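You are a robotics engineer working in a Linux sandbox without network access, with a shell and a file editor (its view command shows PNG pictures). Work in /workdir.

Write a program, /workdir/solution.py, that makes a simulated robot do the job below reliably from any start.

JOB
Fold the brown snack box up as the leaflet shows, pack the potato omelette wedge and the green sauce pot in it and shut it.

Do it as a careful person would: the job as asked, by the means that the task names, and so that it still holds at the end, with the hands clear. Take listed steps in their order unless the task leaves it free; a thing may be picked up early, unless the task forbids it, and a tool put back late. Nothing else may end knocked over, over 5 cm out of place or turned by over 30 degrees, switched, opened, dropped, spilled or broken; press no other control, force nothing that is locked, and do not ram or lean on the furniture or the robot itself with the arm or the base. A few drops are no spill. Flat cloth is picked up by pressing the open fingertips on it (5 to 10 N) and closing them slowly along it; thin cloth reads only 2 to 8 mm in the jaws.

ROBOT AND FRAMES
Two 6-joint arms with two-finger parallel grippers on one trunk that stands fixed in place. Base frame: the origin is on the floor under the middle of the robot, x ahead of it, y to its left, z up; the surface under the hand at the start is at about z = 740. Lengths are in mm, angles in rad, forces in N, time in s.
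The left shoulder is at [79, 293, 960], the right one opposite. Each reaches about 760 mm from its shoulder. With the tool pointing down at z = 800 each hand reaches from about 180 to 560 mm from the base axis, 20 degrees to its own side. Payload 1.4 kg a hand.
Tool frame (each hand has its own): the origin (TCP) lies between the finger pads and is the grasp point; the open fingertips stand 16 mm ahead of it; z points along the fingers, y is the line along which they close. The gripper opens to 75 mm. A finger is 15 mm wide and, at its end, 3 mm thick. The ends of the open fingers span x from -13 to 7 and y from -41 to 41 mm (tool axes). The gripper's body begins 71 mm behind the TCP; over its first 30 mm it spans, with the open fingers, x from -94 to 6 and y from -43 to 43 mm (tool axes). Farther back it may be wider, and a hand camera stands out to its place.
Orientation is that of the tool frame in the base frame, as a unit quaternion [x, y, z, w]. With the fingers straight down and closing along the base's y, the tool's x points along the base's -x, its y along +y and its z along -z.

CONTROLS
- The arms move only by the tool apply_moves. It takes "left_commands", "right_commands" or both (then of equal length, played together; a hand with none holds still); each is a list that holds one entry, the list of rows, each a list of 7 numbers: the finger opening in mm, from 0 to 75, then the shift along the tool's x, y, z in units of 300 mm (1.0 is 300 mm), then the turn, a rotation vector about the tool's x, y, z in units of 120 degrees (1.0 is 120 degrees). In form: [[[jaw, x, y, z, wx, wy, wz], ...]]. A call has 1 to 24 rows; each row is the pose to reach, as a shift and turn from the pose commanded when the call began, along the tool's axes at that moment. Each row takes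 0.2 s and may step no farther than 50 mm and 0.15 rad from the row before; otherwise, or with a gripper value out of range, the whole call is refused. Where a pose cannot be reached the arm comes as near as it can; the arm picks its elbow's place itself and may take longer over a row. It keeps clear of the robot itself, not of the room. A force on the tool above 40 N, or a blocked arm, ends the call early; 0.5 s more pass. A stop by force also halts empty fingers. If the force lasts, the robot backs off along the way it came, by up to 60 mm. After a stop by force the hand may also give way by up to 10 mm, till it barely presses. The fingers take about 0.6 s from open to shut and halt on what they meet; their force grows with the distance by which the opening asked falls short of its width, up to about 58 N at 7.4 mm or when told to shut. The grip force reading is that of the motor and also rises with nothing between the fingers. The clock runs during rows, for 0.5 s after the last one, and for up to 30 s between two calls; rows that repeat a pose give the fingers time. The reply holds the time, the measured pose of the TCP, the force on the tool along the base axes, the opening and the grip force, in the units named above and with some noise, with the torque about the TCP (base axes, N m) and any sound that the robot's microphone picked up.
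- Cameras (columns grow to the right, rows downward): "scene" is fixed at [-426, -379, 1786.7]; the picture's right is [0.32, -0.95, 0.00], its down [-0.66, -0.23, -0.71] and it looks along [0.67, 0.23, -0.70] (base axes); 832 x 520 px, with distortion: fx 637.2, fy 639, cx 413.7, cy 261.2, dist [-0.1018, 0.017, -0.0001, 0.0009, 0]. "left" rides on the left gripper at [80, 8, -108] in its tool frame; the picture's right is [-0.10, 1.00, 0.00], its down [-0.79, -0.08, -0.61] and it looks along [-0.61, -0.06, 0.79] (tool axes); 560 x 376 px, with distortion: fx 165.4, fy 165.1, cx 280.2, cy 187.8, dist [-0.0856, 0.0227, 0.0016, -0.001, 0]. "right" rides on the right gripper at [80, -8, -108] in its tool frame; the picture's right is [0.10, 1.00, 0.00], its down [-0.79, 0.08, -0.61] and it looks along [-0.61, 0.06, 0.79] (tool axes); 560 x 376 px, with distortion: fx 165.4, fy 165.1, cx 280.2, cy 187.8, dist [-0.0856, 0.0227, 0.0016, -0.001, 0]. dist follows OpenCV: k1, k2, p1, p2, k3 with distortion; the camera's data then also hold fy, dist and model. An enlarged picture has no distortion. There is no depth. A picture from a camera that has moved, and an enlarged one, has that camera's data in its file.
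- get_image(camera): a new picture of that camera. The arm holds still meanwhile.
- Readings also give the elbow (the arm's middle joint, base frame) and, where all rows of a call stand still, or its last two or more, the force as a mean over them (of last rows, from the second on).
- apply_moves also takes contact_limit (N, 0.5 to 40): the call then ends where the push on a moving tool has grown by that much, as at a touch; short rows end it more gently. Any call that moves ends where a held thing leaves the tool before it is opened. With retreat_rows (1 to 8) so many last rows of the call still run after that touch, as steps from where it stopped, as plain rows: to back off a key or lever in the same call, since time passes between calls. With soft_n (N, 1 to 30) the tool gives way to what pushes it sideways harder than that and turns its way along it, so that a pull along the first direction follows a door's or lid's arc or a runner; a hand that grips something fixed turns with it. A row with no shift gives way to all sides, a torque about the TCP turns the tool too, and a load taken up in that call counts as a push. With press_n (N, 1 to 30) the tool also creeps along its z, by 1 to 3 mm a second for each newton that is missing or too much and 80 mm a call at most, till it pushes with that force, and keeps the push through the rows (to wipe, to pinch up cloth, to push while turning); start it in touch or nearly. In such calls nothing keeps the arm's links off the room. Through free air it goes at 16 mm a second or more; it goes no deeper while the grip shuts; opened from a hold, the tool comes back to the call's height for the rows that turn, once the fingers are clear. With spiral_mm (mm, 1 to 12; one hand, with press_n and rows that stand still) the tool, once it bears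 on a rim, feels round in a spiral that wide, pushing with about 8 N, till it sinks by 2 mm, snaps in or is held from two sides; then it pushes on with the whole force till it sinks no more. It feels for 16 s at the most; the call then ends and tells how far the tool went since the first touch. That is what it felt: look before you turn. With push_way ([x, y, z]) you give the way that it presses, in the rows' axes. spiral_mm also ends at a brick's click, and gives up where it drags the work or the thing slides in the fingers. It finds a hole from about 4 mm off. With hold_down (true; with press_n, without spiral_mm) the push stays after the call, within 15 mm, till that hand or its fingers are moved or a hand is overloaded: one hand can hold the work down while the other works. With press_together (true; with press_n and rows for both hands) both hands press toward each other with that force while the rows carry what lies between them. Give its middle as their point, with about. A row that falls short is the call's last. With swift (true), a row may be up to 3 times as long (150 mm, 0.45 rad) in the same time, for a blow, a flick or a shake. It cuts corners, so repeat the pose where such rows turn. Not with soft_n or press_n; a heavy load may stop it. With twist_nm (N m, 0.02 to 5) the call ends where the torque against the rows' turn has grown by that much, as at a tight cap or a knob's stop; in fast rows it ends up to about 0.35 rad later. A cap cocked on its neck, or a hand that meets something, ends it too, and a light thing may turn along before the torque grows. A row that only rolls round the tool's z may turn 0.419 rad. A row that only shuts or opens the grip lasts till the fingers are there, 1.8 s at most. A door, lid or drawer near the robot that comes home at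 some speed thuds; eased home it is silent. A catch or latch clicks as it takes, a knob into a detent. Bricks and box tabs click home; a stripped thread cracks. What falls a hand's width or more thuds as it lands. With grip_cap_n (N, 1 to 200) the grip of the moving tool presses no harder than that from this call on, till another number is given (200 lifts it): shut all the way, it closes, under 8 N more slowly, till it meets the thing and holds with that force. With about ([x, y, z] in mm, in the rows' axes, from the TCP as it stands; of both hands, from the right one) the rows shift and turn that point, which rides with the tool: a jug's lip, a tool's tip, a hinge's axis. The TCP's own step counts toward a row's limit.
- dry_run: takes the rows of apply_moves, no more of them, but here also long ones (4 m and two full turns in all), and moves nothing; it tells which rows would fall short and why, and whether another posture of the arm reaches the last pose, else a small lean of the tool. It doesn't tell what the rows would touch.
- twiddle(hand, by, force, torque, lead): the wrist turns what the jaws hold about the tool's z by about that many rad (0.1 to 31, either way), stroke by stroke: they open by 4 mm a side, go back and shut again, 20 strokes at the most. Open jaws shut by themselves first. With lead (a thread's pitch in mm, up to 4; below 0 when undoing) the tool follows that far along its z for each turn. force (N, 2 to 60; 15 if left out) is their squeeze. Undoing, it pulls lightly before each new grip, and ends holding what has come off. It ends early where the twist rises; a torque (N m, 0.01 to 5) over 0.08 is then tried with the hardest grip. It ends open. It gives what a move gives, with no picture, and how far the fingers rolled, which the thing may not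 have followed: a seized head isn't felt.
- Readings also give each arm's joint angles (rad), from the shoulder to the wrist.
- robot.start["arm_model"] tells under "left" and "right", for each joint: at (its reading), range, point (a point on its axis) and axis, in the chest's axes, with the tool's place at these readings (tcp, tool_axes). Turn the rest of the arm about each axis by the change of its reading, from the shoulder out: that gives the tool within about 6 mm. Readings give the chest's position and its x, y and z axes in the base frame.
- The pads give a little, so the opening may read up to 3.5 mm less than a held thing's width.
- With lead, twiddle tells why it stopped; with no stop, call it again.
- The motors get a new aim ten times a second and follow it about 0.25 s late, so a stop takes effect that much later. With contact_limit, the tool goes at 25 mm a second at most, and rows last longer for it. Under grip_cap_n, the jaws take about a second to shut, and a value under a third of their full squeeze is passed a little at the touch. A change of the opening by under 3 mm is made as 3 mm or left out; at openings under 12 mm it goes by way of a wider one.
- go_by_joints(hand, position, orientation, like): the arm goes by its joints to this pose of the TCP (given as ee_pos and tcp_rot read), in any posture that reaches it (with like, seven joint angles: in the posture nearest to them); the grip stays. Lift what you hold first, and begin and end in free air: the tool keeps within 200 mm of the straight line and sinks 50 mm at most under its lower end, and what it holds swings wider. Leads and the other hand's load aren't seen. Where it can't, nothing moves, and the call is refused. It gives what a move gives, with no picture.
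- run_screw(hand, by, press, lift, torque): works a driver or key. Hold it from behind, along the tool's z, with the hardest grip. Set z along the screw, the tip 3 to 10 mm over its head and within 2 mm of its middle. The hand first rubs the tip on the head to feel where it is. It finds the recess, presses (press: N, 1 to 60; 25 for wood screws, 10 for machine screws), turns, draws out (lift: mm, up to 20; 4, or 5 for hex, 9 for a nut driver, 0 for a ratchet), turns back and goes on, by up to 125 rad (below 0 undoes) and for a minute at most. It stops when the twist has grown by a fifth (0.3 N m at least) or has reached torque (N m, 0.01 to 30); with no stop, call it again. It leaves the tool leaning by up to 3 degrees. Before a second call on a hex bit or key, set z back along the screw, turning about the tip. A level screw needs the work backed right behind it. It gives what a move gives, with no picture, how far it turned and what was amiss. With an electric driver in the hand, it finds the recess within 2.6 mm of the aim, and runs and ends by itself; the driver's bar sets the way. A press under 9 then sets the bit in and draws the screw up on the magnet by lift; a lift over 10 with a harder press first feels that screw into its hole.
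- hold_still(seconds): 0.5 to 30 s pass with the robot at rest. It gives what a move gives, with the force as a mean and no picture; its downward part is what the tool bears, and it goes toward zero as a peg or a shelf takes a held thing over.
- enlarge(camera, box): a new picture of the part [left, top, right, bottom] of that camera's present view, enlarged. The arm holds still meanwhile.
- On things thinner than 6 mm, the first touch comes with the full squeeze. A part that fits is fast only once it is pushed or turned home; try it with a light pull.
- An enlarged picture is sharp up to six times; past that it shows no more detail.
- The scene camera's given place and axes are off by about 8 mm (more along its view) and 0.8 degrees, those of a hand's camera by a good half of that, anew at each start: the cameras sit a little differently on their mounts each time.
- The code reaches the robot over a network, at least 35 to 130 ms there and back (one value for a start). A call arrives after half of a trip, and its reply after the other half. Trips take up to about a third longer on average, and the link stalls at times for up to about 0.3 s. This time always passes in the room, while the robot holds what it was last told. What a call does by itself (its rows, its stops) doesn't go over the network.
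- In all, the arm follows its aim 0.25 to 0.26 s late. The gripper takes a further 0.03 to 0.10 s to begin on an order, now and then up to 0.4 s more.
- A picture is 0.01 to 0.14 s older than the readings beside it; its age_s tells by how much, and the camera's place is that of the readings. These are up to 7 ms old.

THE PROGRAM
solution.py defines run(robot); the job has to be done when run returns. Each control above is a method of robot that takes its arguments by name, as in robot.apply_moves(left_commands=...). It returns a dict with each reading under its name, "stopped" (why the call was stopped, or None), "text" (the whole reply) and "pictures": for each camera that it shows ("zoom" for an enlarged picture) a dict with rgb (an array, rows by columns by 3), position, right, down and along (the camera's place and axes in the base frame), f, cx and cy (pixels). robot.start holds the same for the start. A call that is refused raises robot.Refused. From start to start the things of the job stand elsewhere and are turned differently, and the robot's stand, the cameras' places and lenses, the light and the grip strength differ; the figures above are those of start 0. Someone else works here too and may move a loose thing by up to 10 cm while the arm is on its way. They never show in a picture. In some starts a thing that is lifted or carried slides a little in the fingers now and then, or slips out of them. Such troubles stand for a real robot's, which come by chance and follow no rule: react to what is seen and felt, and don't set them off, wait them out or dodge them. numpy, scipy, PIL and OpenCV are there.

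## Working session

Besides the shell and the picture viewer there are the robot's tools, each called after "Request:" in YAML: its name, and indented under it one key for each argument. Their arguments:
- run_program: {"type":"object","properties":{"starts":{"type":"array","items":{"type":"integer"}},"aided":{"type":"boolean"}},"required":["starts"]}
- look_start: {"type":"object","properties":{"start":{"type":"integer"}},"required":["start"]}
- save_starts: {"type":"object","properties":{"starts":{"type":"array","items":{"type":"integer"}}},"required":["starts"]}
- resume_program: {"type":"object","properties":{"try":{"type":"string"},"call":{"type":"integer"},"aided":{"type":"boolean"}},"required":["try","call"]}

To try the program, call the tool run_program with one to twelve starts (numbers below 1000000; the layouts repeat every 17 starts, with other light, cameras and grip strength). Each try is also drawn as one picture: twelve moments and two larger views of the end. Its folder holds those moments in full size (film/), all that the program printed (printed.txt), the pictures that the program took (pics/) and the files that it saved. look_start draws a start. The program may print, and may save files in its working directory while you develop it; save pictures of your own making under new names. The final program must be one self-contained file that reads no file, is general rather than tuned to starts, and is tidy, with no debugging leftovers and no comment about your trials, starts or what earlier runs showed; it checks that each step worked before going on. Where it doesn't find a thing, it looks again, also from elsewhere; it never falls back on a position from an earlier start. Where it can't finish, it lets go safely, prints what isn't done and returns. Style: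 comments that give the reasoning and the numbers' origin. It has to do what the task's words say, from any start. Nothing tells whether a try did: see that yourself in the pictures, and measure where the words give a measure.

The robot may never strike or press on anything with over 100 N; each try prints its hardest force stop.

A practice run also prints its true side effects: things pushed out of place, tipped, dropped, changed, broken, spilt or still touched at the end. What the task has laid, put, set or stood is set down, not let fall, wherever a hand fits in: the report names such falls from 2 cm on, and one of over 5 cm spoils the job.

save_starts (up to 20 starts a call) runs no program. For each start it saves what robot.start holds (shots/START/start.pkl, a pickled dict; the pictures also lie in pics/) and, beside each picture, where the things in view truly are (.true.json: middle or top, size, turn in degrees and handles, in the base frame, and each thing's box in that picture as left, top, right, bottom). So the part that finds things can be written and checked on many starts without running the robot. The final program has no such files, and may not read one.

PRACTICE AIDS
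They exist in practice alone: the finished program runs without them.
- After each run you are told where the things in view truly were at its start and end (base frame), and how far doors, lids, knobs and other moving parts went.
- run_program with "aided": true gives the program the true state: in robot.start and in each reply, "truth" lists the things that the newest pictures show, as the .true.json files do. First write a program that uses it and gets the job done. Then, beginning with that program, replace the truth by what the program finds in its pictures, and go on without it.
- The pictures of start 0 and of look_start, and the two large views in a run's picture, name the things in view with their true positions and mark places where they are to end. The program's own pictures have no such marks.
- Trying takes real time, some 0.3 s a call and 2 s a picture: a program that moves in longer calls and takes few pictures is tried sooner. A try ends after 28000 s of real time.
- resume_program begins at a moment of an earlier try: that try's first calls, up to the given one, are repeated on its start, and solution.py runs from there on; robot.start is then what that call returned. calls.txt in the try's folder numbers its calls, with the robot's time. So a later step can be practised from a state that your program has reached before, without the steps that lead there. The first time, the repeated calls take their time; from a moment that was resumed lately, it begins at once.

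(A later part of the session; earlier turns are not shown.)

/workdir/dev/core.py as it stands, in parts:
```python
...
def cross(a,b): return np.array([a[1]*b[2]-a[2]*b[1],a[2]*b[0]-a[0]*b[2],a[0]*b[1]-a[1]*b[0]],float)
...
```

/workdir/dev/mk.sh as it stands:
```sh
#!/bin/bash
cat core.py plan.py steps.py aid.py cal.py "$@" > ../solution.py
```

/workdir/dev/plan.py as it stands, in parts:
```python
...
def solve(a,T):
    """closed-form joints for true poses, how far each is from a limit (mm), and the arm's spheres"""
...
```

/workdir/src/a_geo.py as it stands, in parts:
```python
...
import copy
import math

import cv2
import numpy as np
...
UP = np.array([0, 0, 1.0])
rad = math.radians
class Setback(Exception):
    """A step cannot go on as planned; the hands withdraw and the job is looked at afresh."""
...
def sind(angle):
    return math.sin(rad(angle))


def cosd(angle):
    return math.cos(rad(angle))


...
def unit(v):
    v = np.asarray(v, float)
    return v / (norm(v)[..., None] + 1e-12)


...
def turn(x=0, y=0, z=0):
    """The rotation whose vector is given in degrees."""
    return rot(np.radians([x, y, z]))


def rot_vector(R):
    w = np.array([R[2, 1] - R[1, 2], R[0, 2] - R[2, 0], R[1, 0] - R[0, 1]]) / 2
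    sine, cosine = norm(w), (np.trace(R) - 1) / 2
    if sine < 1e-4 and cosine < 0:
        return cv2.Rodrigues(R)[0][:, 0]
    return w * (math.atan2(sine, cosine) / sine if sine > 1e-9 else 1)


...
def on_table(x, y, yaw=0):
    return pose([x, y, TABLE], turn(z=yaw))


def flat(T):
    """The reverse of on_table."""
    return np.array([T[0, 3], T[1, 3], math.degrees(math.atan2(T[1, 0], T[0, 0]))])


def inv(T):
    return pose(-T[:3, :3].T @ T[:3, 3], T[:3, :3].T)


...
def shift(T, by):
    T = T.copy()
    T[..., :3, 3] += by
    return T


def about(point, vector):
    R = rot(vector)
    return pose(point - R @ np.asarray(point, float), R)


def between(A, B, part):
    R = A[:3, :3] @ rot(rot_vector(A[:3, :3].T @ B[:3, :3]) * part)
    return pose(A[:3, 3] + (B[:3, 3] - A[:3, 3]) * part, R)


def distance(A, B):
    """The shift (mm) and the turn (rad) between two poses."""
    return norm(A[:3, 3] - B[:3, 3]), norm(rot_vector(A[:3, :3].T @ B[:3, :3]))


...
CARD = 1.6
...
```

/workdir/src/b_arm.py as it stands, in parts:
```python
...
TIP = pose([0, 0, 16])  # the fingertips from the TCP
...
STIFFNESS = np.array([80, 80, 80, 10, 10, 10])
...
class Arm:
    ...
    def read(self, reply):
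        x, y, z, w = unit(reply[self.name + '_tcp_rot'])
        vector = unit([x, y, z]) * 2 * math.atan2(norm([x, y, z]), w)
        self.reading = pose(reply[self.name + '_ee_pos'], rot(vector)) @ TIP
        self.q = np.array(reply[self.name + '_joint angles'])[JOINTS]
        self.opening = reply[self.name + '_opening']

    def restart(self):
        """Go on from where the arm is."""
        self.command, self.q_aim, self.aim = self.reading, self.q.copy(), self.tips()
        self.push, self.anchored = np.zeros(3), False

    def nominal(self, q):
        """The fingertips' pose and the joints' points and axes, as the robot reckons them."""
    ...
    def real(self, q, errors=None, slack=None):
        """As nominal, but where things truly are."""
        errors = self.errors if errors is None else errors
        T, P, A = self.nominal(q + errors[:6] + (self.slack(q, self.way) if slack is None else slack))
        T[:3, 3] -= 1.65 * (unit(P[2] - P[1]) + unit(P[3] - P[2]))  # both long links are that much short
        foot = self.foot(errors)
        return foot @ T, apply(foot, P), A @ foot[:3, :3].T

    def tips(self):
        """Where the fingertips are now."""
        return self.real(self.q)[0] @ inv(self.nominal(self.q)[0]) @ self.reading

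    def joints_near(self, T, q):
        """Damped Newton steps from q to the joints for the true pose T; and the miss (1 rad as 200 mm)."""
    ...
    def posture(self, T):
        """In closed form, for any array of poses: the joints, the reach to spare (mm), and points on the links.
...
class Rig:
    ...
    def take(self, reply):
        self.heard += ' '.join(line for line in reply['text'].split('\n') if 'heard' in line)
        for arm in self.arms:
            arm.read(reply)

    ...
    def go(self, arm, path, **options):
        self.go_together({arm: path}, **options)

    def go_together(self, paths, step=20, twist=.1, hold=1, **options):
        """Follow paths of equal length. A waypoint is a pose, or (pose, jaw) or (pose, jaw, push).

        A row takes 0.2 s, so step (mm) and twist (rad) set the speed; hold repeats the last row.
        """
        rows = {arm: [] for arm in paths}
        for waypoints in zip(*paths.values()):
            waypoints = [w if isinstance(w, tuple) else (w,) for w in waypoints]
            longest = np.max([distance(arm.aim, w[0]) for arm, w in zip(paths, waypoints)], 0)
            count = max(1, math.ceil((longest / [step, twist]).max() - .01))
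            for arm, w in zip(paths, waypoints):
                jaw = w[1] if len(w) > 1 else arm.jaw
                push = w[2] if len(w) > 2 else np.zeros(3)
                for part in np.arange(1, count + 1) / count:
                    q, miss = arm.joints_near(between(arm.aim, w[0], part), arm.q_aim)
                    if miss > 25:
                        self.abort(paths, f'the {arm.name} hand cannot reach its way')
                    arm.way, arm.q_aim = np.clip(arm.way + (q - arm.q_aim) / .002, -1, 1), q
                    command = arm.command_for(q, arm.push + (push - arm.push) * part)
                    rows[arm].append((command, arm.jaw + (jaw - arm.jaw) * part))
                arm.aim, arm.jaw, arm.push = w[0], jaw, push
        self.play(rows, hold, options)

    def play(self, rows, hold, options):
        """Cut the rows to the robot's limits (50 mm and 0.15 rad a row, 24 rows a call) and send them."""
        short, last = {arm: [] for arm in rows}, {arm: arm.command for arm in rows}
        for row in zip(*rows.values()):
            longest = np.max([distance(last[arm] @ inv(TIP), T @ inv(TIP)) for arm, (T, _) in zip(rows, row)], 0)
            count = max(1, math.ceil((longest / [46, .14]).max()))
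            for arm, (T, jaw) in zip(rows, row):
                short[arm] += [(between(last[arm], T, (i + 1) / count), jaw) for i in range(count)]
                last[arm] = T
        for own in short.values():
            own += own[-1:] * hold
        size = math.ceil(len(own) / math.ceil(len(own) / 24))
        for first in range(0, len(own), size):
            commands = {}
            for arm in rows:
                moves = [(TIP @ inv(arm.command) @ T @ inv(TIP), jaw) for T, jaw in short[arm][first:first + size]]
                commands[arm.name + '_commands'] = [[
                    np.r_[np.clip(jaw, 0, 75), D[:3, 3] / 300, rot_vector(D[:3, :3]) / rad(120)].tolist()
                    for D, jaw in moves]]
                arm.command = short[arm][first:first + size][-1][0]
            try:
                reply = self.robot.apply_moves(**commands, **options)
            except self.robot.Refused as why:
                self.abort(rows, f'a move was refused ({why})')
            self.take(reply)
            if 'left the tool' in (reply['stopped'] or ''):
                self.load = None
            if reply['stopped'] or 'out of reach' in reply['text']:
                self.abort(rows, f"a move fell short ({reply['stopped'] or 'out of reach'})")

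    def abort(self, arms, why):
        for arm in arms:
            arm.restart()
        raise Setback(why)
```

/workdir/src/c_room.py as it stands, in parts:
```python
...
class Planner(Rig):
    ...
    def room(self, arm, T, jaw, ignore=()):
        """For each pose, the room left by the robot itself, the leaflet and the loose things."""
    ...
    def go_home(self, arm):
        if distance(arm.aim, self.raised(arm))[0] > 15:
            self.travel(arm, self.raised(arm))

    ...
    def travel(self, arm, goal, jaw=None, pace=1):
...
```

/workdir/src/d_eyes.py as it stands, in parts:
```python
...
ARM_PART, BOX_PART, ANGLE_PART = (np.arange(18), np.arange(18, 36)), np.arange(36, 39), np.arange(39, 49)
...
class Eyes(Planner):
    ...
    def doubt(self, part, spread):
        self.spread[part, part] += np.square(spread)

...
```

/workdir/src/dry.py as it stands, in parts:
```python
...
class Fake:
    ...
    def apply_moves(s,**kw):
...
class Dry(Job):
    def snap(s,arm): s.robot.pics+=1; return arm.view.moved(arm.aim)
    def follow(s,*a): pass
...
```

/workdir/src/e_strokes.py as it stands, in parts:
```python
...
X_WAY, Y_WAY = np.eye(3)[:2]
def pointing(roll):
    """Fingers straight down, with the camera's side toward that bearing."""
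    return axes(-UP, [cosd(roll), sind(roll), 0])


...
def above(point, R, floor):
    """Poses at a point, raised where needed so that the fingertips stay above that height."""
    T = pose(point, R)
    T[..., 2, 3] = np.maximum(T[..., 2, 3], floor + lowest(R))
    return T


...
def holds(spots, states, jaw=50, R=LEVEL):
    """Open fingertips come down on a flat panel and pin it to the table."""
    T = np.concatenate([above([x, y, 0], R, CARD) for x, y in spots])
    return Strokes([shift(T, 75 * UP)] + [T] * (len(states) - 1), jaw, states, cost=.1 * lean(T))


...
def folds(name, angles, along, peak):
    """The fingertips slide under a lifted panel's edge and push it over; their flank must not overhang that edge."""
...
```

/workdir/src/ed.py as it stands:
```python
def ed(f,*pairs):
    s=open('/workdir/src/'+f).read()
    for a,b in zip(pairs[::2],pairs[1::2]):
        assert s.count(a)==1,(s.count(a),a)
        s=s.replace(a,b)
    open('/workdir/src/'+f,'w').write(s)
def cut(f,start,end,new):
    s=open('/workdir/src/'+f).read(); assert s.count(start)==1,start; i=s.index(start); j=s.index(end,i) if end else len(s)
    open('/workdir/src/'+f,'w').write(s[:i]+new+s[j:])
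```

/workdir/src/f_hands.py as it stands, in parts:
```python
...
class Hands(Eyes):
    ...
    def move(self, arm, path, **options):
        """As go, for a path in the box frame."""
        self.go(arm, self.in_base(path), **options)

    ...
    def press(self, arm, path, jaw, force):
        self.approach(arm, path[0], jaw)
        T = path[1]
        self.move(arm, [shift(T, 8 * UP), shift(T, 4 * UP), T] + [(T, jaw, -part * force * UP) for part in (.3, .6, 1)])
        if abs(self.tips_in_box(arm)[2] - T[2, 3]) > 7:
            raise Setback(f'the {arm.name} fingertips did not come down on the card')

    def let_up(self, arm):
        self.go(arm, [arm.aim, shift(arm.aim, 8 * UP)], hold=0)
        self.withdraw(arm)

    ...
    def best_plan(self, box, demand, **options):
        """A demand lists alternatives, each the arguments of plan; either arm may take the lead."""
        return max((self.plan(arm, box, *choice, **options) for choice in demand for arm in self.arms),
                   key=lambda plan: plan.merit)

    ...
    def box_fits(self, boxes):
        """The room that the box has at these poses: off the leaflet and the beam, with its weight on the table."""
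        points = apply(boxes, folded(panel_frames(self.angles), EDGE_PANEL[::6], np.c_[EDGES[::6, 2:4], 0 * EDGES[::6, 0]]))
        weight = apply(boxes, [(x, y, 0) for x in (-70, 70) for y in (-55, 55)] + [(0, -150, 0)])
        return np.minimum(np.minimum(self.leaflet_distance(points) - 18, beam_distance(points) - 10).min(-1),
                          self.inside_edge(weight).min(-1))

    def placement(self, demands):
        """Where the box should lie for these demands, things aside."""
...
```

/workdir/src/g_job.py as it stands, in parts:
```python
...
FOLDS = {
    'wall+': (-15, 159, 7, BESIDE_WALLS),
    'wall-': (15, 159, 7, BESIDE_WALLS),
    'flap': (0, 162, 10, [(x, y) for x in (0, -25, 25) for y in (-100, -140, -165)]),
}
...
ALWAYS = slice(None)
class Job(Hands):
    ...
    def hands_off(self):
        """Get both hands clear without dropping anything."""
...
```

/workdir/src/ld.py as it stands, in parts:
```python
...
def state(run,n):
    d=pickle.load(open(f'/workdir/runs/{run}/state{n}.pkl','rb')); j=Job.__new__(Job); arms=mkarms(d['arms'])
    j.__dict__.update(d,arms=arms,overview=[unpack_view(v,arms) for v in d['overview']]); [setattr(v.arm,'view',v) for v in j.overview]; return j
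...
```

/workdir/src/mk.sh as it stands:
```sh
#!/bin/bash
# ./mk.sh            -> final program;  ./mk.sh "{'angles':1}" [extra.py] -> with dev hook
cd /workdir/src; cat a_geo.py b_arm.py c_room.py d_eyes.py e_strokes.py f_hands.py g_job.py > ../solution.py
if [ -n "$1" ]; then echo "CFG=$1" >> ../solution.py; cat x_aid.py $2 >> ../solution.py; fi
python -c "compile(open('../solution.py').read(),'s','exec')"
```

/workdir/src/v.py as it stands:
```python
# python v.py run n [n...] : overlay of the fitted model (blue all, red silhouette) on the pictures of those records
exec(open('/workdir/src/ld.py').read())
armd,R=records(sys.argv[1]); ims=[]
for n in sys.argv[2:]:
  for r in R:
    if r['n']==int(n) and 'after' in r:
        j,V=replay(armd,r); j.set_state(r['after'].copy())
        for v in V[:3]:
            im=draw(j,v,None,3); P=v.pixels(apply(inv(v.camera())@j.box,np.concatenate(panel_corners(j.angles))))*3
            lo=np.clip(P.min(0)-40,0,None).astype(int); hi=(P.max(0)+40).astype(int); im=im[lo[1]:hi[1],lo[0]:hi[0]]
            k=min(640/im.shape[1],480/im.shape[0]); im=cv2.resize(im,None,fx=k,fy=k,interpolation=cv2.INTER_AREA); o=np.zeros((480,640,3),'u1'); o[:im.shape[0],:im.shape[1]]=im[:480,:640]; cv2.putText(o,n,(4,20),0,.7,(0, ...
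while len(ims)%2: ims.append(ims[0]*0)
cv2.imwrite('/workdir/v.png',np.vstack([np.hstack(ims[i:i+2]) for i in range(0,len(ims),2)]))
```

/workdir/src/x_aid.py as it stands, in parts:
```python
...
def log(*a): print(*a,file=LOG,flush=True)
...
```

```bash
cd /workdir; ./lg 046_start3 0 150 | grep -E "wedge|pot|==|RECOV|plan" | head -30; echo; grep -B12 -A6 RECOVER runs/046_start3/log.txt | sed 's/  */ /g; s/ | true.*//' | awk '/fold_ear ear-/{f=1} f' | head -14 | cut -c1-170; echo;  ./lg 046_start2 0 260 | grep -E "wedge|pot|==|RECOV|plan|drag.*jaw (5|6)|!" | awk '!/drag/ || ++n%3==2' | head -50
```

```text
== 0 t0 prepare |
 20 pot 0.72 [404 92 0] (array([393., 93., 754]), 102)
 20 wedge 0.64 [568 -8 90] (array([563., -10., 752]), 91)
 59 pot 0.73 [404 92 0] (array([393., 93., 754]), 102)
 59 wedge 0.63 [568 -8 90] (array([563., -10., 752]), 91)
== 59 t108 lift inner |
 62 pot 0.77 [404 89 0] (array([393., 93., 754]), 102)
 64 pot 0.74 [404 89 0] (array([393., 93., 754]), 102)
 79 wedge 0.55 [574 -3.5 90 ] (array([563., -10., 752]), 91)
 81 wedge 0.28 None (array([563., -10., 752]), 91)
 RECOVER
 98 pot 0.51 [528 228 0] (array([519., 233., 752]), -34)
 98 wedge 0.64 [568 -8 90] (array([563., -10., 752]), 91)
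== 98 t183 lift inner |
 100 wedge 0.60 [574 -3.5 93 ] (array([563., -10., 752]), 91)
 102 wedge 0.24 None (array([563., -10., 752]), 91)
 RECOVER
 119 pot 0.51 [528 232 0] (array([519., 233., 752]), -34)
 119 wedge 0.64 [568 -8 90] (array([563., -10., 752]), 91)
== 119 t214 lift inner |
 121 wedge 0.49 [575.5 -3.5 90 ] (array([563., -10., 752]), 91)
 123 wedge 0.38 [575.5 -2 90 ] (array([563., -10., 752]), 91)

== 271 t567 fold_ear ear- | wall+=89 wall-=93 ear+=95 ear-=-19 inner=19
 274 see [] 1 91/121 [377. -34.3 -48.1] [365 -33 -48 t0] 
 275 press r [ -0. -97. -0.] err [-0. -2. -2.] jaw 60 | [365 -33 -48 t0]
 276 drag r [ 93. -74. -1.] err [-1. 5. -2.] jaw 60 | [410 -71 -25 t0]
 277 drag r [ 93. -75. -0.] err [-3. 11. -2.] jaw 60 | [410 -71 -25 t0]
 278 drag r [ -1. -95. -0.] err [-1. 1. -2.] jaw 60 | [410 -71 -25 t0]
 279 let_up r [ -1. -96. 7.] err [-1. 0. -3.] jaw 60 | [410 -71 -25 t0]
 280 withdraw r [ -1. -96. 88.] err [-0. 0. -1.] jaw 60 | [410 -71 -25 t0]
 281 see [] 1 32/143 [402. -62.2 -13.6] [410 -71 -25 t0] 
 284 see [] 1 148/152 [420.8 -71.7 -25.3] [410 -71 -25 t0] 
 RECOVER
 285 let_go r [ -1. -96. 75.] err [ 0. -3. -2.] jaw 75 | [410 -71 -25 t0]
 286 withdraw r [ 11. -120. 149.] err [-0. -0. -2.] jaw 75 | [410 -71 -25 t0]
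 301 see [] 6 1246/1287 [421.4 -72.3 -25.3] [410 -71 -25 t0] 

== 0 t0 prepare |
 20 pot 0.73 [440 64 0] (array([442., 67., 752]), 43)
 20 wedge 0.65 [560 144 123] (array([572., 141., 752]), 125)
 61 pot 0.72 [440 64 0] (array([442., 67., 752]), 43)
 61 wedge 0.64 [564 140 123] (array([572., 141., 752]), 125)
== 61 t108 lift inner |
 64 pot 0.84 [441.5 64 0 ] (array([442., 67., 752]), 43)
 66 pot 0.83 [441.5 65.5 0 ] (array([442., 67., 752]), 43)
 84 drag r [-30 3 -2] err [-8 -5 -4] jaw 60 | [452 -154 6]
 plan right room 13 cpu 2 z[0 -0 -1]x[-1 0 -0]
== 99 t199 lift wall+ | inner=15
 106 drag r [-11 7 -2] err [-6 6 -4] jaw 61 | [449 -154 5]
 115 drag r [-9 7 -2] err [-9 8 -3] jaw 61 | [447 -153 4]
 124 drag r [-8 5 -2] err [-12 7 -3] jaw 60 | [445 -151 3]
 133 drag r [0 -3 -2] err [3 -7 -3] jaw 61 | [446 -150 2]
 142 drag r [-7 -4 -2] err [-9 -4 -4] jaw 60 | [446 -154 2]
 plan right room 5 cpu 2 z[-0 0 -1]x[0 1 -0]
== 156 t292 fold wall+ | wall+=5 inner=15
 161 drag r [29 90 -1] err [6 -8 -3] jaw 60 | [473 -73 -8]
 170 drag r [-8 11 -1] err [-5 -4 -3] jaw 60 | [473 -69 -8]
 179 drag r [-8 6 -2] err [-4 -2 -4] jaw 60 | [473 -69 -8]
 188 drag r [-7 7 -2] err [-4 -1 -4] jaw 60 | [473 -69 -8]
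 197 drag r [-7 5 -2] err [-4 -2 -3] jaw 60 | [473 -69 -8]
 RECOVER
 218 wedge 0.69 [564 140 123] (array([572., 141., 752]), 125)
 218 pot 0.70 [468 232 0] (array([467., 238., 752]), -92)
== 218 t374 fold wall+ | wall+=6 front=1 inner=15
 223 drag r [-7 7 -2] err [-6 -0 -3] jaw 60 | [473 -69 -8]
 232 drag r [-7 8 -2] err [-6 0 -3] jaw 60 | [472 -69 -8]
 ! 239 stopped in row 8 (right hand): the force on the tool passed its limit at 40 N (the readings are from after the stop); the commanded pose is now the measured one
 RECOVER
 257 wedge 0.68 [564 140 123] (array([572., 141., 752]), 125)
 257 pot 0.69 [468 232 0] (array([467., 238., 752]), -92)
== 257 t426 fold wall+ | wall+=6 front=1 inner=15
```

```bash
cd /workdir; ./lg 046_start2 80 90;  ./lg 046_start2 102 109; ./lg 046_start2 143 175; cd src; cat > t.py <<'E'
exec(open('/workdir/src/ld.py').read())
j=state('046_start2',218); print(flat(j.box),flat(j.leaflet) if j.leaflet is not None else None,j.edge)
name='wall+'; along,peak,seconds,spots=FOLDS[name]; states=[j.angles]+[{**j.angles,name:k} for k in (90,peak)]
D=[[(folds(name,j.angles,along,peak),(holds(spots,states),ALWAYS))]]
g=j.placement(D); print(flat(g),j.best_plan(g,D[0]).room,j.best_plan(j.box,D[0]).room,j.box_fits(j.box),j.box_fits(g))
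E
OMP_NUM_THREADS=1 python t.py; python v.py 046_start3 281 284;
```

```text
 81 see [] 1 123/140 [469 -155.9 7.6] [471 -155 8] 
 82 press r [-4 -1 -2] err [-4 -1 -4] jaw 60 | [471 -155 8]
 83 drag r [-31 3 -3] err [-7 -3 -5] jaw 60 | [452 -154 6]
 84 drag r [-30 3 -2] err [-8 -5 -4] jaw 60 | [452 -154 6]
 85 drag r [-2 -2 -1] err [2 -0 -3] jaw 60 | [452 -154 6]
 86 let_up r [-8 -2 4] err [-4 -1 -5] jaw 60 | [452 -154 6]
 87 withdraw r [-6 -31 82] err [0 -0 -2] jaw 60 | [452 -154 6]
 88 see [] 1 115/135 [449.6 -155.3 5.4] [452 -154 6] 
 plan right room 13 cpu 2 z[0 -0 -1]x[-1 0 -0]
 90 see [] 1 168/172 [450.2 -154.6 5.3] [452 -154 6] 
 103 see [] 1 132/156 [450.5 -156.6 5.5] [452 -155 6] 
 104 press r [-2 -3 -2] err [-2 -3 -4] jaw 60 | [452 -155 6]
 105 drag r [-11 5 -3] err [-5 1 -4] jaw 61 | [449 -154 5]
 106 drag r [-11 7 -2] err [-6 6 -4] jaw 61 | [449 -154 5]
 107 drag r [1 -5 -1] err [3 -2 -3] jaw 60 | [449 -154 5]
 108 let_up r [-6 -4 6] err [-4 -1 -4] jaw 60 | [449 -154 5]
 109 withdraw r [-3 -2 88] err [-1 1 -2] jaw 60 | [449 -154 5]
 143 drag r [-3 0 -1] err [0 2 -3] jaw 60 | [446 -154 2]
 144 let_up r [-9 -3 7] err [-5 -1 -3] jaw 60 | [446 -154 2]
 145 withdraw r [-5 -2 88] err [-2 -0 -1] jaw 60 | [446 -154 2]
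 146 see [] 1 127/152 [443.8 -155.6 1.4] [446 -154 2] 
 plan right room 5 cpu 2 z[-0 0 -1]x[0 1 -0]
 148 see [] 1 138/159 [443.9 -155.6 1.3] [446 -154 2] 
 149 press r [105 -28 -4] err [-3 -3 -5] jaw 75 | [446 -154 2]
 150 lift r [109 -28 -5] err [1 -3 -5] jaw 63 | [445 -153 1]
 151 lift r [108 -28 -3] err [-2 -3 -6] jaw 63 | wall+=4 [445 -153 1]
 153 lift r [89 -30 8] err [-11 -5 -15] jaw 44 | wall+=5 [443 -153 1]
 154 lift r [101 -25 72] err [1 0 -1] jaw 50 | [443 -153 1]
 156 see ['wall+'] 1 116/116 [441.7 -154.9 0.8] [443 -153 1] 
== 156 t292 fold wall+ | wall+=5 inner=15
 158 see [] 1 164/170 [441.7 -155.7 0.5] [443 -153 1] 
 159 press r [-3 -2 -2] err [-3 -2 -4] jaw 60 | [443 -153 1]
 160 drag r [30 86 -2] err [2 -7 -3] jaw 60 | [473 -77 -8]
 161 drag r [29 90 -1] err [6 -8 -3] jaw 60 | [473 -73 -8]
 162 drag r [-2 -4 -1] err [1 -2 -3] jaw 60 | [473 -73 -8]
 163 let_up r [-6 -5 4] err [-3 -3 -6] jaw 60 | [473 -73 -8]
 164 withdraw r [20 -23 81] err [1 -2 -3] jaw 60 | [473 -73 -8]
 165 see [] 1 132/166 [471 -75 -8.3] [473 -73 -8] 
 167 see [] 1 152/172 [471.2 -75.3 -8.3] [473 -73 -8] 
 168 press r [-4 -2 -3] err [-4 -2 -4] jaw 60 | [473 -73 -8]
 169 drag r [-9 7 -2] err [-5 -5 -3] jaw 60 | [473 -73 -8]
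 170 drag r [-8 11 -1] err [-5 -4 -3] jaw 60 | [473 -69 -8]
 171 drag r [-3 -4 -2] err [0 -2 -4] jaw 60 | [473 -69 -8]
 172 let_up r [-6 -6 5] err [-2 -3 -4] jaw 60 | [473 -69 -8]
 173 withdraw r [19 -23 81] err [-0 -2 -3] jaw 60 | [473 -69 -8]
 174 see [] 1 133/169 [471.7 -71.4 -8.5] [473 -69 -8] 
[470.4 -71.   -8.8] [ 802. -144.  -98.] (array([1., 0.]), np.float64(364.9106582548925))
[469. -63. -20.] 10.360798684360404 -15.284628595777349 27.91982070160509 19.499750407182148
```

View /workdir/runs/046_start2/film.png

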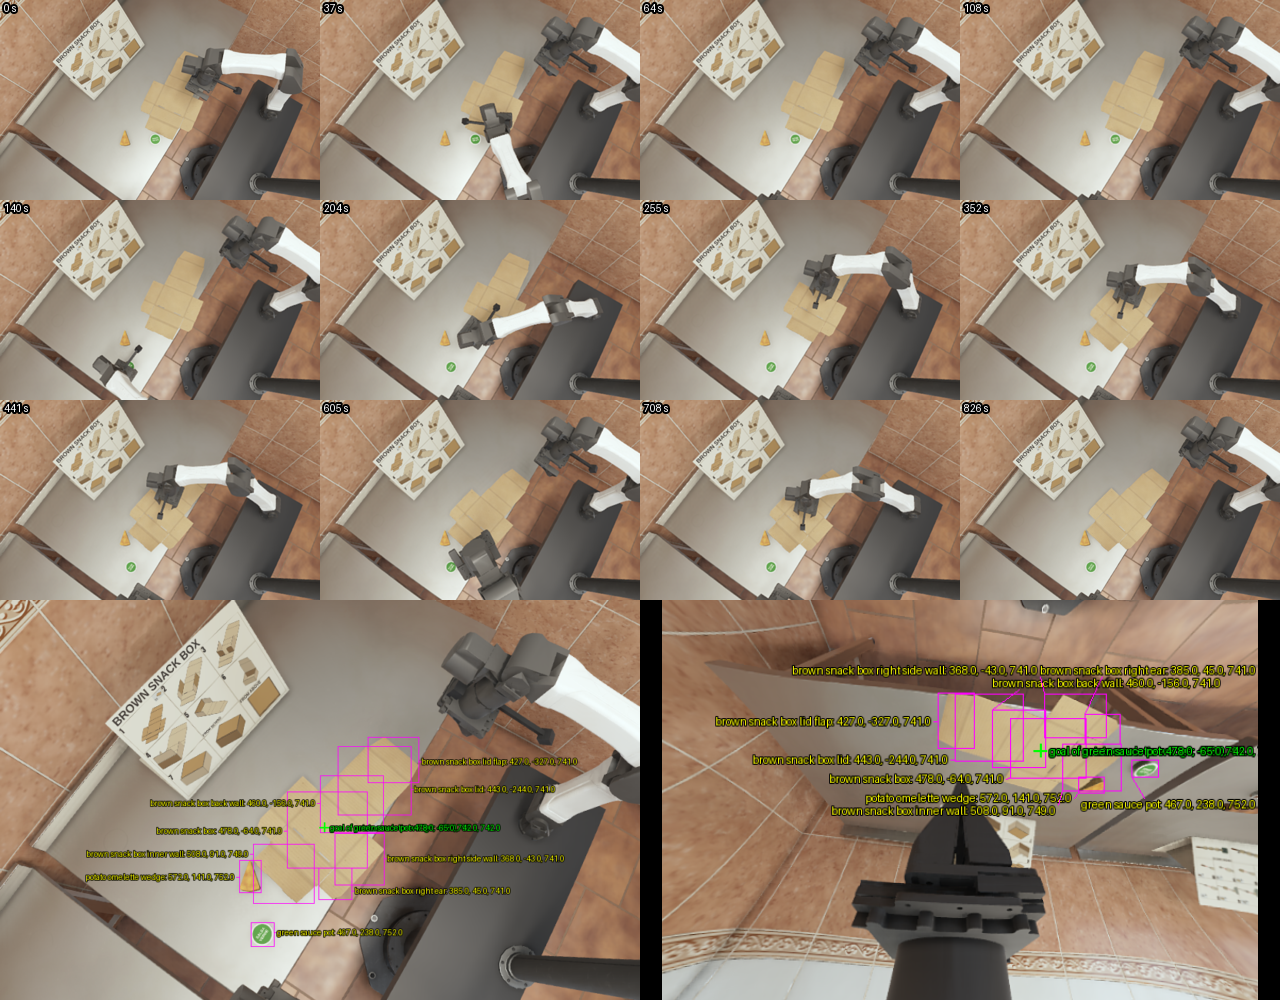

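```bash
cd /workdir/src; python - <<'E'
from ed import *
cut('b_arm.py',"    def play(self, rows, hold, options):",None,'''    def play(self, rows, hold, options):
        """Cut the rows to the robot's limits (50 mm and 0.15 rad a row, 24 rows a call) and send them."""
        short, last = {arm: [] for arm in rows}, {arm: arm.command for arm in rows}
        for row in zip(*rows.values()):
            longest = np.max([distance(last[arm] @ inv(TIP), T @ inv(TIP)) for arm, (T, _) in zip(rows, row)], 0)
            count = max(1, math.ceil((longest / [46, .14]).max()))
            for arm, (T, jaw) in zip(rows, row):
                short[arm] += [(between(last[arm], T, (i + 1) / count), jaw) for i in range(count)]
                last[arm] = T
        for own in short.values():
            own += own[-1:] * hold
        size = math.ceil(len(own) / math.ceil(len(own) / 24))
        for first in range(0, len(own), size):
            stop = self.send({arm: own[first:first + size] for arm, own in short.items()}, options)
            if 'left the tool' in stop and not self.load:
                # That was only card sliding between the fingers. Both arms' commands were reset, so both go on.
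                done = first + int(re.search(r'row (\\d+)', stop)[1]) - 1
                rest = {arm: short.get(arm, [(arm.command, arm.jaw)] * len(own))[done:] for arm in self.arms}
                for arm in self.arms:
                    arm.command, arm.anchored = arm.reading, False
                return self.play(rest, 0, options)
            if stop:
                self.load = None if 'left the tool' in stop else self.load
                self.abort(f'a move fell short ({stop})')

    def send(self, rows, options):
        """One call; gives the reason if it was cut short."""
        commands = {}
        for arm, own in rows.items():
            moves = [(TIP @ inv(arm.command) @ T @ inv(TIP), jaw) for T, jaw in own]
            commands[arm.name + '_commands'] = [[
                np.r_[np.clip(jaw, 0, 75), D[:3, 3] / 300, rot_vector(D[:3, :3]) / rad(120)].tolist()
                for D, jaw in moves]]
        try:
            reply = self.robot.apply_moves(**commands, **options)
        except self.robot.Refused as why:
            return f'refused: {why}'
        self.take(reply)
        for arm, own in rows.items():
            arm.command = own[-1][0]
        return (reply['stopped'] or '').split(';')[0] or 'out of reach' * ('out of reach' in reply['text'])

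    def abort(self, why):
        for arm in self.arms:
            arm.restart()
        raise Setback(why)
''')
ed('b_arm.py',"""        rows = {arm: [] for arm in paths}
""","""        rows, before = {arm: [] for arm in paths}, {arm: (arm.aim, arm.q_aim, arm.push) for arm in paths}
""",
"""                        self.abort(paths, f'the {arm.name} hand cannot reach its way')
""","""                        for own, (own.aim, own.q_aim, own.push) in before.items():
                            pass
                        raise Setback(f'the {arm.name} hand cannot reach its way')
""" if 0 else """                        for own, state in before.items():
                            own.aim, own.q_aim, own.push = state
                        raise Setback(f'the {arm.name} hand cannot reach its way')
""")
ed('a_geo.py',"import math\n","import math\nimport re\n")
ed('f_hands.py',"""        self.move(arm, [shift(T, 8 * UP), shift(T, 4 * UP), T] + [(T, jaw, -part * force * UP) for part in (.3, .6, 1)])
""","""        # The last millimetres and the first newtons come slowly: a fingertip that lands at 30 mm/s strikes with 40 N.
        pushes = [(T, jaw, -push * UP) for push in (1, 2, 3, 5, .5 * force, force)]
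        self.move(arm, [shift(T, z * UP) for z in (20, 10, 7, 5, 3, 1.5, 0)] + pushes)
""")
E
cat > x_drag.py <<'E'
def finish(s):
    arm=s.arms[1]; s.go_home(s.arms[0]); sign=-1; mid=flat(s.box)[2]-5
    for spot,roll,force,jaw,wig in [((0,0),0,14,60,0),((0,0),90,14,60,0),((0,-95),0,14,60,0),((0,-95),90,14,60,0),((0,0),90,14,75,0),((0,0),90,24,75,0),((0,0),90,7,75,0),
        ((0,0),0,14,75,1),((0,0),90,14,75,1),((0,-95),90,14,75,1),((0,0),90,7,75,1),((0,0),0,7,75,1),((0,-170),90,14,75,0),((0,-170),90,14,75,1),((0,93),90,14,75,0)]:
        opts=[above([*spot,0],pointing(r),CARD) for r in (roll,roll+180)]; T=max(opts,key=lambda T:min(arm.posture(s.box@T)[1],s.room(arm,(s.box@T)[None],jaw)[0]))
        try:
            s.press(arm,[shift(T,75*UP),T],jaw,force); y0=s.robot.T['box']['yaw']; sign=-1 if flat(s.box)[2]>mid else 1
            T0=arm.aim; t0=arm.tips(); g=inv(s.box)@t0; x=unit(T0[:3,0]*[1,1,0]); path=[]
            def at(k,d): return shift(about(T0[:3,3],rad(12*sign*k)*UP)@T0,d*x)
            f=.3*force
            if wig: path=[(at(0,0),jaw,f*x-force*UP),(at(.25,12),jaw,f*x-force*UP),(at(.25,12),jaw,-f*x-force*UP),(at(.75,-12),jaw,-f*x-force*UP),(at(.75,-12),jaw,f*x-force*UP),(at(1,0),jaw,f*x-force*UP)]
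            else: path=[(at(1,0),jaw,-force*UP)]
            s.go(arm,path,step=6,twist=.04,hold=3); t=arm.tips(); Tn,P,A=arm.nominal(arm.q); qc=arm.joints_near(arm.real(arm.q)[0]@inv(Tn)@arm.command,arm.q)[0]
            W=np.linalg.solve(np.c_[np.cross(A,Tn[:3,3]-P)/1000,A],STIFFNESS*(qc-arm.q))
            log('EXP',spot,roll,force,jaw,wig,'cmd',12*sign,'hand %.1f'%(flat(t)[2]-flat(t0)[2]),'box %.1f'%((s.robot.T['box']['yaw']-y0+180)%360-180),'tilt %.1f %.1f'%(np.degrees(t0[2,1]),np.degrees(t[2,1])),'F',W[:3]@Tn[:3,:3],'M',W[3:]@Tn[:3,:3]*100)
            s.box=on_table(*flat(t@inv(g))); s.doubt(BOX_PART,[6,6,8]); s.go(arm,[(arm.aim,jaw,-.6*force*UP)],hold=0); s.let_up(arm); s.follow([s.snap(arm)])
        except Setback as e: log('EXP fail',spot,roll,e); s.hands_off()
E
./mk.sh "{'state':'/workdir/runs/046_start2/state218.pkl'}" x_drag.py
```

```text
(no output)
```

Request:
resume_program:
  try: "046_start2"
  call: 218
  aided: true

```text
start 2: the program ran to its end; ended at 563 s after 115 calls; force stops 0; side effects: none; picture: runs/047_start2/film.png
truly, at the start (base frame, mm): brown snack box middle [471.0, -155.0, 741.0], turned -172.0 degrees; potato omelette wedge middle [572.0, 141.0, 752.0], turned 125.0 degrees; brown snack box inside top [471.0, -156.0, 742.0], turned -172.0 degrees; green sauce pot middle [442.0, 67.0, 752.0], turned 43.0 degrees; brown snack box right side wall middle [360.0, -170.0, 741.0], turned to -0.0 degrees (shut 90.0, open 0.0); brown snack box right ear middle [348.0, -82.0, 741.0], turned to -0.0 degrees (shut 90.0, open 0.0); brown snack box back wall middle [484.0, -247.0, 741.0], turned to -0.0 degrees (shut 90.0, open 0.0); brown snack box front wall middle [458.0, -62.0, 741.0], turned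 to -0.0 degrees (shut 90.0, open 0.0); brown snack box lid middle [496.0, -336.0, 741.0], turned to -0.0 degrees (shut 90.0, open 0.0); brown snack box wall top middle [454.0, -29.0, 741.0], turned to -0.0 degrees (shut 90.0, open 0.0); brown snack box inner wall middle [449.0, 3.0, 741.0], turned to -0.0 degrees (shut 90.0, open 0.0); brown snack box left side wall middle [582.0, -139.0, 741.0], turned to -0.0 degrees (shut 90.0, open 0.0); brown snack box lid flap middle [507.0, -420.0, 741.0], turned to 0.0 degrees (shut 90.0, open 0.0); brown snack box left ear middle [569.0, -51.0, 741.0], turned to -0.0 degrees (shut 90.0, open 0.0); raw quail middle [471.0, 728.0, 771.0], turned -87.0 degrees
truly, at the end (base frame, mm): brown snack box middle [476.0, -76.0, 741.0], turned 166.0 degrees; potato omelette wedge middle [572.0, 141.0, 752.0], turned 125.0 degrees; brown snack box inside top [475.0, -77.0, 742.0], turned 166.0 degrees; green sauce pot middle [467.0, 238.0, 752.0], turned -92.0 degrees; brown snack box lid flap middle [412.0, -336.0, 741.0], turned to 0.0 degrees (shut 90.0, open 0.0); brown snack box lid middle [432.0, -253.0, 741.0], turned to 0.0 degrees (shut 90.0, open 0.0); brown snack box back wall middle [453.0, -166.0, 741.0], turned to -0.0 degrees (shut 90.0, open 0.0); brown snack box right side wall middle [367.0, -49.0, 741.0], turned to 0.3 degrees (shut 90.0, open 0.0); brown snack box right ear middle [388.0, 37.0, 741.0], turned to 0.0 degrees (shut 90.0, open 0.0); brown snack box inner wall middle [513.0, 78.0, 749.0], turned to 15.6 degrees (shut 90.0, open 0.0)
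truly, parts that move: brown snack box right side wall turns from 90 (shut) to 0 (open) degrees: -0 at the start, -0 to 0.3 on the way, 0.3 at the end; brown snack box right ear turns from 90 (shut) to 0 (open) degrees: -0 at the start, -0 to -0 on the way, 0 at the end; brown snack box back wall turns from 90 (shut) to 0 (open) degrees: -0 at the start, -0 to -0 on the way, -0 at the end; brown snack box front wall turns from 90 (shut) to 0 (open) degrees: -0 at the start, -0.1 to -0 on the way, -0 at the end; brown snack box lid turns from 90 (shut) to 0 (open) degrees: -0 at the start, -0 to -0 on the way, 0 at the end; brown snack box wall top turns from 90 (shut) to 0 (open) degrees: -0 at the start, -0.1 to 6.6 on the way, -0.1 at the end; brown snack box inner wall turns from 90 (shut) to 0 (open) degrees: -0 at the start, -0 to 38.5 on the way, 15.6 at the end; brown snack box left side wall turns from 90 (shut) to 0 (open) degrees: -0 at the start, -0 to 5.4 on the way, 5.4 at the end
t563 n333
```

```bash
cd /workdir; grep -E "EXP|!" runs/047_start2/log.txt | sed 's/  */ /g' | cut -c1-150
```

```text
EXP (0, 0) 0 14 60 0 cmd -12 hand -10.4 box 0.0 tilt -0.3 -0.4 F [ 4.3 -6.5 12. ] M [-151.9 -128.3 58.4]
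EXP (0, 0) 90 14 60 0 cmd -12 hand -10.5 box 0.0 tilt 0.1 0.1 F [ 5.2 0.6 13.4] M [ 32.5 -112.8 18.7]
EXP (0, -95) 0 14 60 0 cmd -12 hand -11.4 box 0.0 tilt -0.3 -0.3 F [ 3.8 -4.2 11.6] M [ -90.9 -108. 28.9]
EXP (0, -95) 90 14 60 0 cmd -12 hand -10.0 box 0.0 tilt 0.2 0.3 F [-4.5 -9.5 13.2] M [-230.6 153.1 70.2]
EXP (0, 0) 90 14 75 0 cmd -12 hand -8.9 box -1.0 tilt 0.3 0.1 F [-10.1 -11.6 13. ] M [-284.1 285.5 96.4]
EXP (0, 0) 90 24 75 0 cmd -12 hand -7.5 box 0.0 tilt 0.4 0.3 F [ 3.6 -1.9 22.8] M [-18.6 -64.2 72.7]
EXP (0, 0) 90 7 75 0 cmd -12 hand -11.1 box 0.0 tilt 0.1 -0.0 F [-2.9 -5.2 6.6] M [-122.1 98.1 34.9]
EXP (0, 0) 0 14 75 1 cmd -12 hand -10.0 box -4.0 tilt -0.3 -0.5 F [ 13.6 -10.5 12.3] M [-242.8 -255. 74.7]
EXP (0, 0) 90 14 75 1 cmd -12 hand -11.5 box -1.0 tilt 0.2 0.1 F [13.8 4.1 12.1] M [ 137.8 -250.4 -6.2]
EXP (0, -95) 90 14 75 1 cmd 12 hand 11.5 box 6.0 tilt 0.3 0.4 F [ 8.2 4.9 11.2] M [ 111.4 -107.8 -31.6]
EXP (0, 0) 90 7 75 1 cmd -12 hand -11.9 box -1.0 tilt 0.0 -0.1 F [ 4.7 -0.1 5.1] M [ 13.9 -57.8 3.7]
EXP (0, 0) 0 7 75 1 cmd -12 hand -11.1 box -3.0 tilt -0.0 -0.2 F [ 13.4 -11.6 5.6] M [-289.1 -290.4 65. ]
EXP (0, -170) 90 14 75 0 cmd -12 hand -9.8 box 0.0 tilt 0.2 0.1 F [-3.3 -9.7 13.5] M [-236.7 125.9 76.4]
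EXP (0, -170) 90 14 75 1 cmd -12 hand -11.5 box -2.0 tilt 0.4 0.0 F [ 9.4 3. 11. ] M [ 108.7 -140.9 -8.3]
EXP fail (0, 93) 90 the right hand cannot reach its way
```

```bash
cd /workdir/src; cat > x_drag.py <<'E'
def finish(s):
    arm=s.arms[1]; s.go_home(s.arms[0]); mid=flat(s.box)[2]-5
    for spot,roll,force,jaw,R,n,lean_ in [((0,0),90,14,75,15,2,0),((0,0),90,8,75,15,2,0),((0,0),90,22,75,15,2,0),((0,-93),90,14,75,15,2,0),((0,-267),90,14,75,0,0,0),((0,-267),90,14,75,15,1,0),((0,-267),90,8,75,15,1,0),
        ((112,0),0,14,75,0,0,0),((112,0),0,14,75,15,1,0),((112,89),45,14,55,0,0,0),((112,89),45,14,55,15,1,0),((0,-93),90,14,75,15,2,2),((0,-93),90,14,75,15,2,-2),((0,-93),90,14,75,15,2,20)]:
        opts=[above([*spot,0],pointing(r)@turn(y=lean_),CARD) for r in (roll,roll+180)]; T=max(opts,key=lambda T:min(arm.posture(s.box@T)[1],s.room(arm,(s.box@T)[None],jaw)[0]))
        try:
            s.press(arm,[shift(T,75*UP),T],jaw,force); b=s.robot.T['box']; y0=b['yaw']; sign=-1 if flat(s.box)[2]>mid else 1
            T0=arm.aim; t0=arm.tips(); g=inv(s.box)@t0; path=[]; f=.35*force; c=T0[:3,3] if n else s.box[:3,3]
            for k in np.linspace(0,1,12*max(n,1)+1):
                a=360*n*k; d=np.array([cosd(a),sind(a),0]); t=np.cross(UP,d) if n else sign*unit(np.cross(UP,T0[:3,3]-c))
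                path.append((shift(about(c,rad(15*sign*k)*UP)@T0,R*(d-X_WAY)),jaw,f*t-force*UP))
            tr=[]
            for p in (path[:len(path)//4+1],path[len(path)//4+1:]):
                s.go(arm,p,step=9,twist=.04,hold=2); tr.append((np.array(s.robot.T['box']['centre'])-b['centre'])[:2]); tr.append((arm.tips()-t0)[:2,3])
            t=arm.tips()
            log('EXP',spot,roll,force,jaw,R,n,lean_,'cmd',15*sign,'hand %.1f'%(flat(t)[2]-flat(t0)[2]),'box %.1f'%((s.robot.T['box']['yaw']-y0+180)%360-180),'box/hand',*np.round(tr))
            s.box=on_table(*flat(t@inv(g))); s.doubt(BOX_PART,[6,6,8]); s.go(arm,[(arm.aim,jaw,-.6*force*UP)],hold=0); s.let_up(arm); s.follow([s.snap(arm)]); s.travel(arm,s.box@shift(T,140*UP)); s.follow([s.snap(arm)],3)
        except Setback as e: log('EXP fail',spot,roll,e); s.hands_off()
E
./mk.sh "{'state':'/workdir/runs/046_start2/state218.pkl'}" x_drag.py
```

```text
(no output)
```

Request:
resume_program:
  try: "046_start2"
  call: 218
  aided: true

```text
start 2: the program ran to its end; ended at 559 s after 114 calls; force stops 0; side effects: none; picture: runs/048_start2/film.png
truly, at the start (base frame, mm): brown snack box middle [471.0, -155.0, 741.0], turned -172.0 degrees; potato omelette wedge middle [572.0, 141.0, 752.0], turned 125.0 degrees; brown snack box inside top [471.0, -156.0, 742.0], turned -172.0 degrees; green sauce pot middle [442.0, 67.0, 752.0], turned 43.0 degrees; brown snack box right side wall middle [360.0, -170.0, 741.0], turned to -0.0 degrees (shut 90.0, open 0.0); brown snack box right ear middle [348.0, -82.0, 741.0], turned to -0.0 degrees (shut 90.0, open 0.0); brown snack box back wall middle [484.0, -247.0, 741.0], turned to -0.0 degrees (shut 90.0, open 0.0); brown snack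 box front wall middle [458.0, -62.0, 741.0], turned to -0.0 degrees (shut 90.0, open 0.0); brown snack box lid middle [496.0, -336.0, 741.0], turned to -0.0 degrees (shut 90.0, open 0.0); brown snack box wall top middle [454.0, -29.0, 741.0], turned to -0.0 degrees (shut 90.0, open 0.0); brown snack box inner wall middle [449.0, 3.0, 741.0], turned to -0.0 degrees (shut 90.0, open 0.0); brown snack box left side wall middle [582.0, -139.0, 741.0], turned to -0.0 degrees (shut 90.0, open 0.0); brown snack box lid flap middle [507.0, -420.0, 741.0], turned to 0.0 degrees (shut 90.0, open 0.0); brown snack box left ear middle [569.0, -51.0, 741.0], turned to -0.0 degrees (shut 90.0, open 0.0); raw quail middle [471.0, 728.0, 771.0], turned -87.0 degrees
truly, at the end (base frame, mm): brown snack box middle [520.0, -81.0, 741.0], turned 155.0 degrees; potato omelette wedge middle [572.0, 142.0, 752.0], turned 125.0 degrees; brown snack box inside top [520.0, -82.0, 742.0], turned 155.0 degrees; green sauce pot middle [467.0, 238.0, 752.0], turned -92.0 degrees; brown snack box back wall middle [481.0, -165.0, 741.0], turned to -0.0 degrees (shut 90.0, open 0.0); brown snack box lid middle [443.0, -246.0, 741.0], turned to 0.0 degrees (shut 90.0, open 0.0); brown snack box right side wall middle [418.0, -33.0, 741.0], turned to 0.2 degrees (shut 90.0, open 0.0); brown snack box left side wall middle [622.0, -128.0, 744.0], turned to 5.6 degrees (shut 90.0, open 0.0); brown snack box lid flap middle [407.0, -324.0, 741.0], turned to 0.0 degrees (shut 90.0, open 0.0); brown snack box front wall middle [559.0, 4.0, 741.0], turned to -0.0 degrees (shut 90.0, open 0.0); brown snack box right ear middle [456.0, 47.0, 741.0], turned to 0.0 degrees (shut 90.0, open 0.0); brown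 snack box left ear middle [659.0, -47.0, 744.0], turned to 0.0 degrees (shut 90.0, open 0.0); brown snack box wall top middle [573.0, 34.0, 741.0], turned to -0.1 degrees (shut 90.0, open 0.0); brown snack box inner wall middle [587.0, 63.0, 749.0], turned to 15.6 degrees (shut 90.0, open 0.0); leaflet middle [900.0, -151.0, 873.0], turned -96.0 degrees
truly, parts that move: brown snack box right side wall turns from 90 (shut) to 0 (open) degrees: -0 at the start, -0 to 0.3 on the way, 0.2 at the end; brown snack box right ear turns from 90 (shut) to 0 (open) degrees: -0 at the start, -0 to -0 on the way, 0 at the end; brown snack box back wall turns from 90 (shut) to 0 (open) degrees: -0 at the start, -0 to -0 on the way, -0 at the end; brown snack box front wall turns from 90 (shut) to 0 (open) degrees: -0 at the start, -0 to -0 on the way, -0 at the end; brown snack box lid turns from 90 (shut) to 0 (open) degrees: -0 at the start, -0 to 0.1 on the way, 0 at the end; brown snack box wall top turns from 90 (shut) to 0 (open) degrees: -0 at the start, -0.1 to -0 on the way, -0.1 at the end; brown snack box inner wall turns from 90 (shut) to 0 (open) degrees: -0 at the start, -0 to 15.6 on the way, 15.6 at the end; brown snack box left side wall turns from 90 (shut) to 0 (open) degrees: -0 at the start, -0 to 5.6 on the way, 5.6 at the end
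t559 n332
```

```bash
cd /workdir; grep -E "EXP|!" runs/048_start2/log.txt | sed 's/  */ /g; s/\. / /g; s/\.]/]/g' | cut -c1-150
```

```text
EXP (0, 0) 90 14 75 15 2 0 cmd -15 hand -16.0 box -4.0 box/hand [-20 -1] [-23 -4] [-7 -1] [-6 5]
EXP (0, 0) 90 8 75 15 2 0 cmd -15 hand -15.7 box -4.0 box/hand [-21 2] [-24 1] [-6 -5] [-5 0]
EXP (0, 0) 90 22 75 15 2 0 cmd 15 hand 13.7 box 10.0 box/hand [-21 -2] [-26 -7] [-5 6] [-6 11]
EXP (0, -93) 90 14 75 15 2 0 cmd -15 hand -15.4 box -12.0 box/hand [-33 -13] [-31 -11] [22 -3] [6 8]
EXP (0, -267) 90 14 75 0 0 0 cmd 15 hand 14.4 box 12.0 box/hand [ 4 -1] [20 -5] [12 -3] [ 71 -16]
EXP (0, -267) 90 14 75 15 1 0 cmd -15 hand -16.4 box -7.0 box/hand [-2 6] [-19 10] [27 -9] [-4 3]
EXP (0, -267) 90 8 75 15 1 0 cmd 15 hand 14.2 box 6.0 box/hand [-15 10] [-17 10] [-32 8] [-1 3]
EXP fail (112, 0) 0 the right hand has no clear way
EXP fail (112, 0) 0 the right hand has no clear way
EXP fail (112, 89) 45 the right hand has no clear way
EXP fail (112, 89) 45 the right hand has no clear way
EXP (0, -93) 90 14 75 15 2 2 cmd -15 hand -15.3 box -13.0 box/hand [-29 -8] [-30 -8] [25 -1] [7 8]
EXP (0, -93) 90 14 75 15 2 -2 cmd 15 hand 14.2 box 15.0 box/hand [-36 -1] [-29 -4] [-22 6] [1 6]
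EXP (0, -93) 90 14 75 15 2 20 cmd -15 hand -14.3 box -21.0 box/hand [-14 -7] [-24 -7] [ 32 -10] [-2 3]
```

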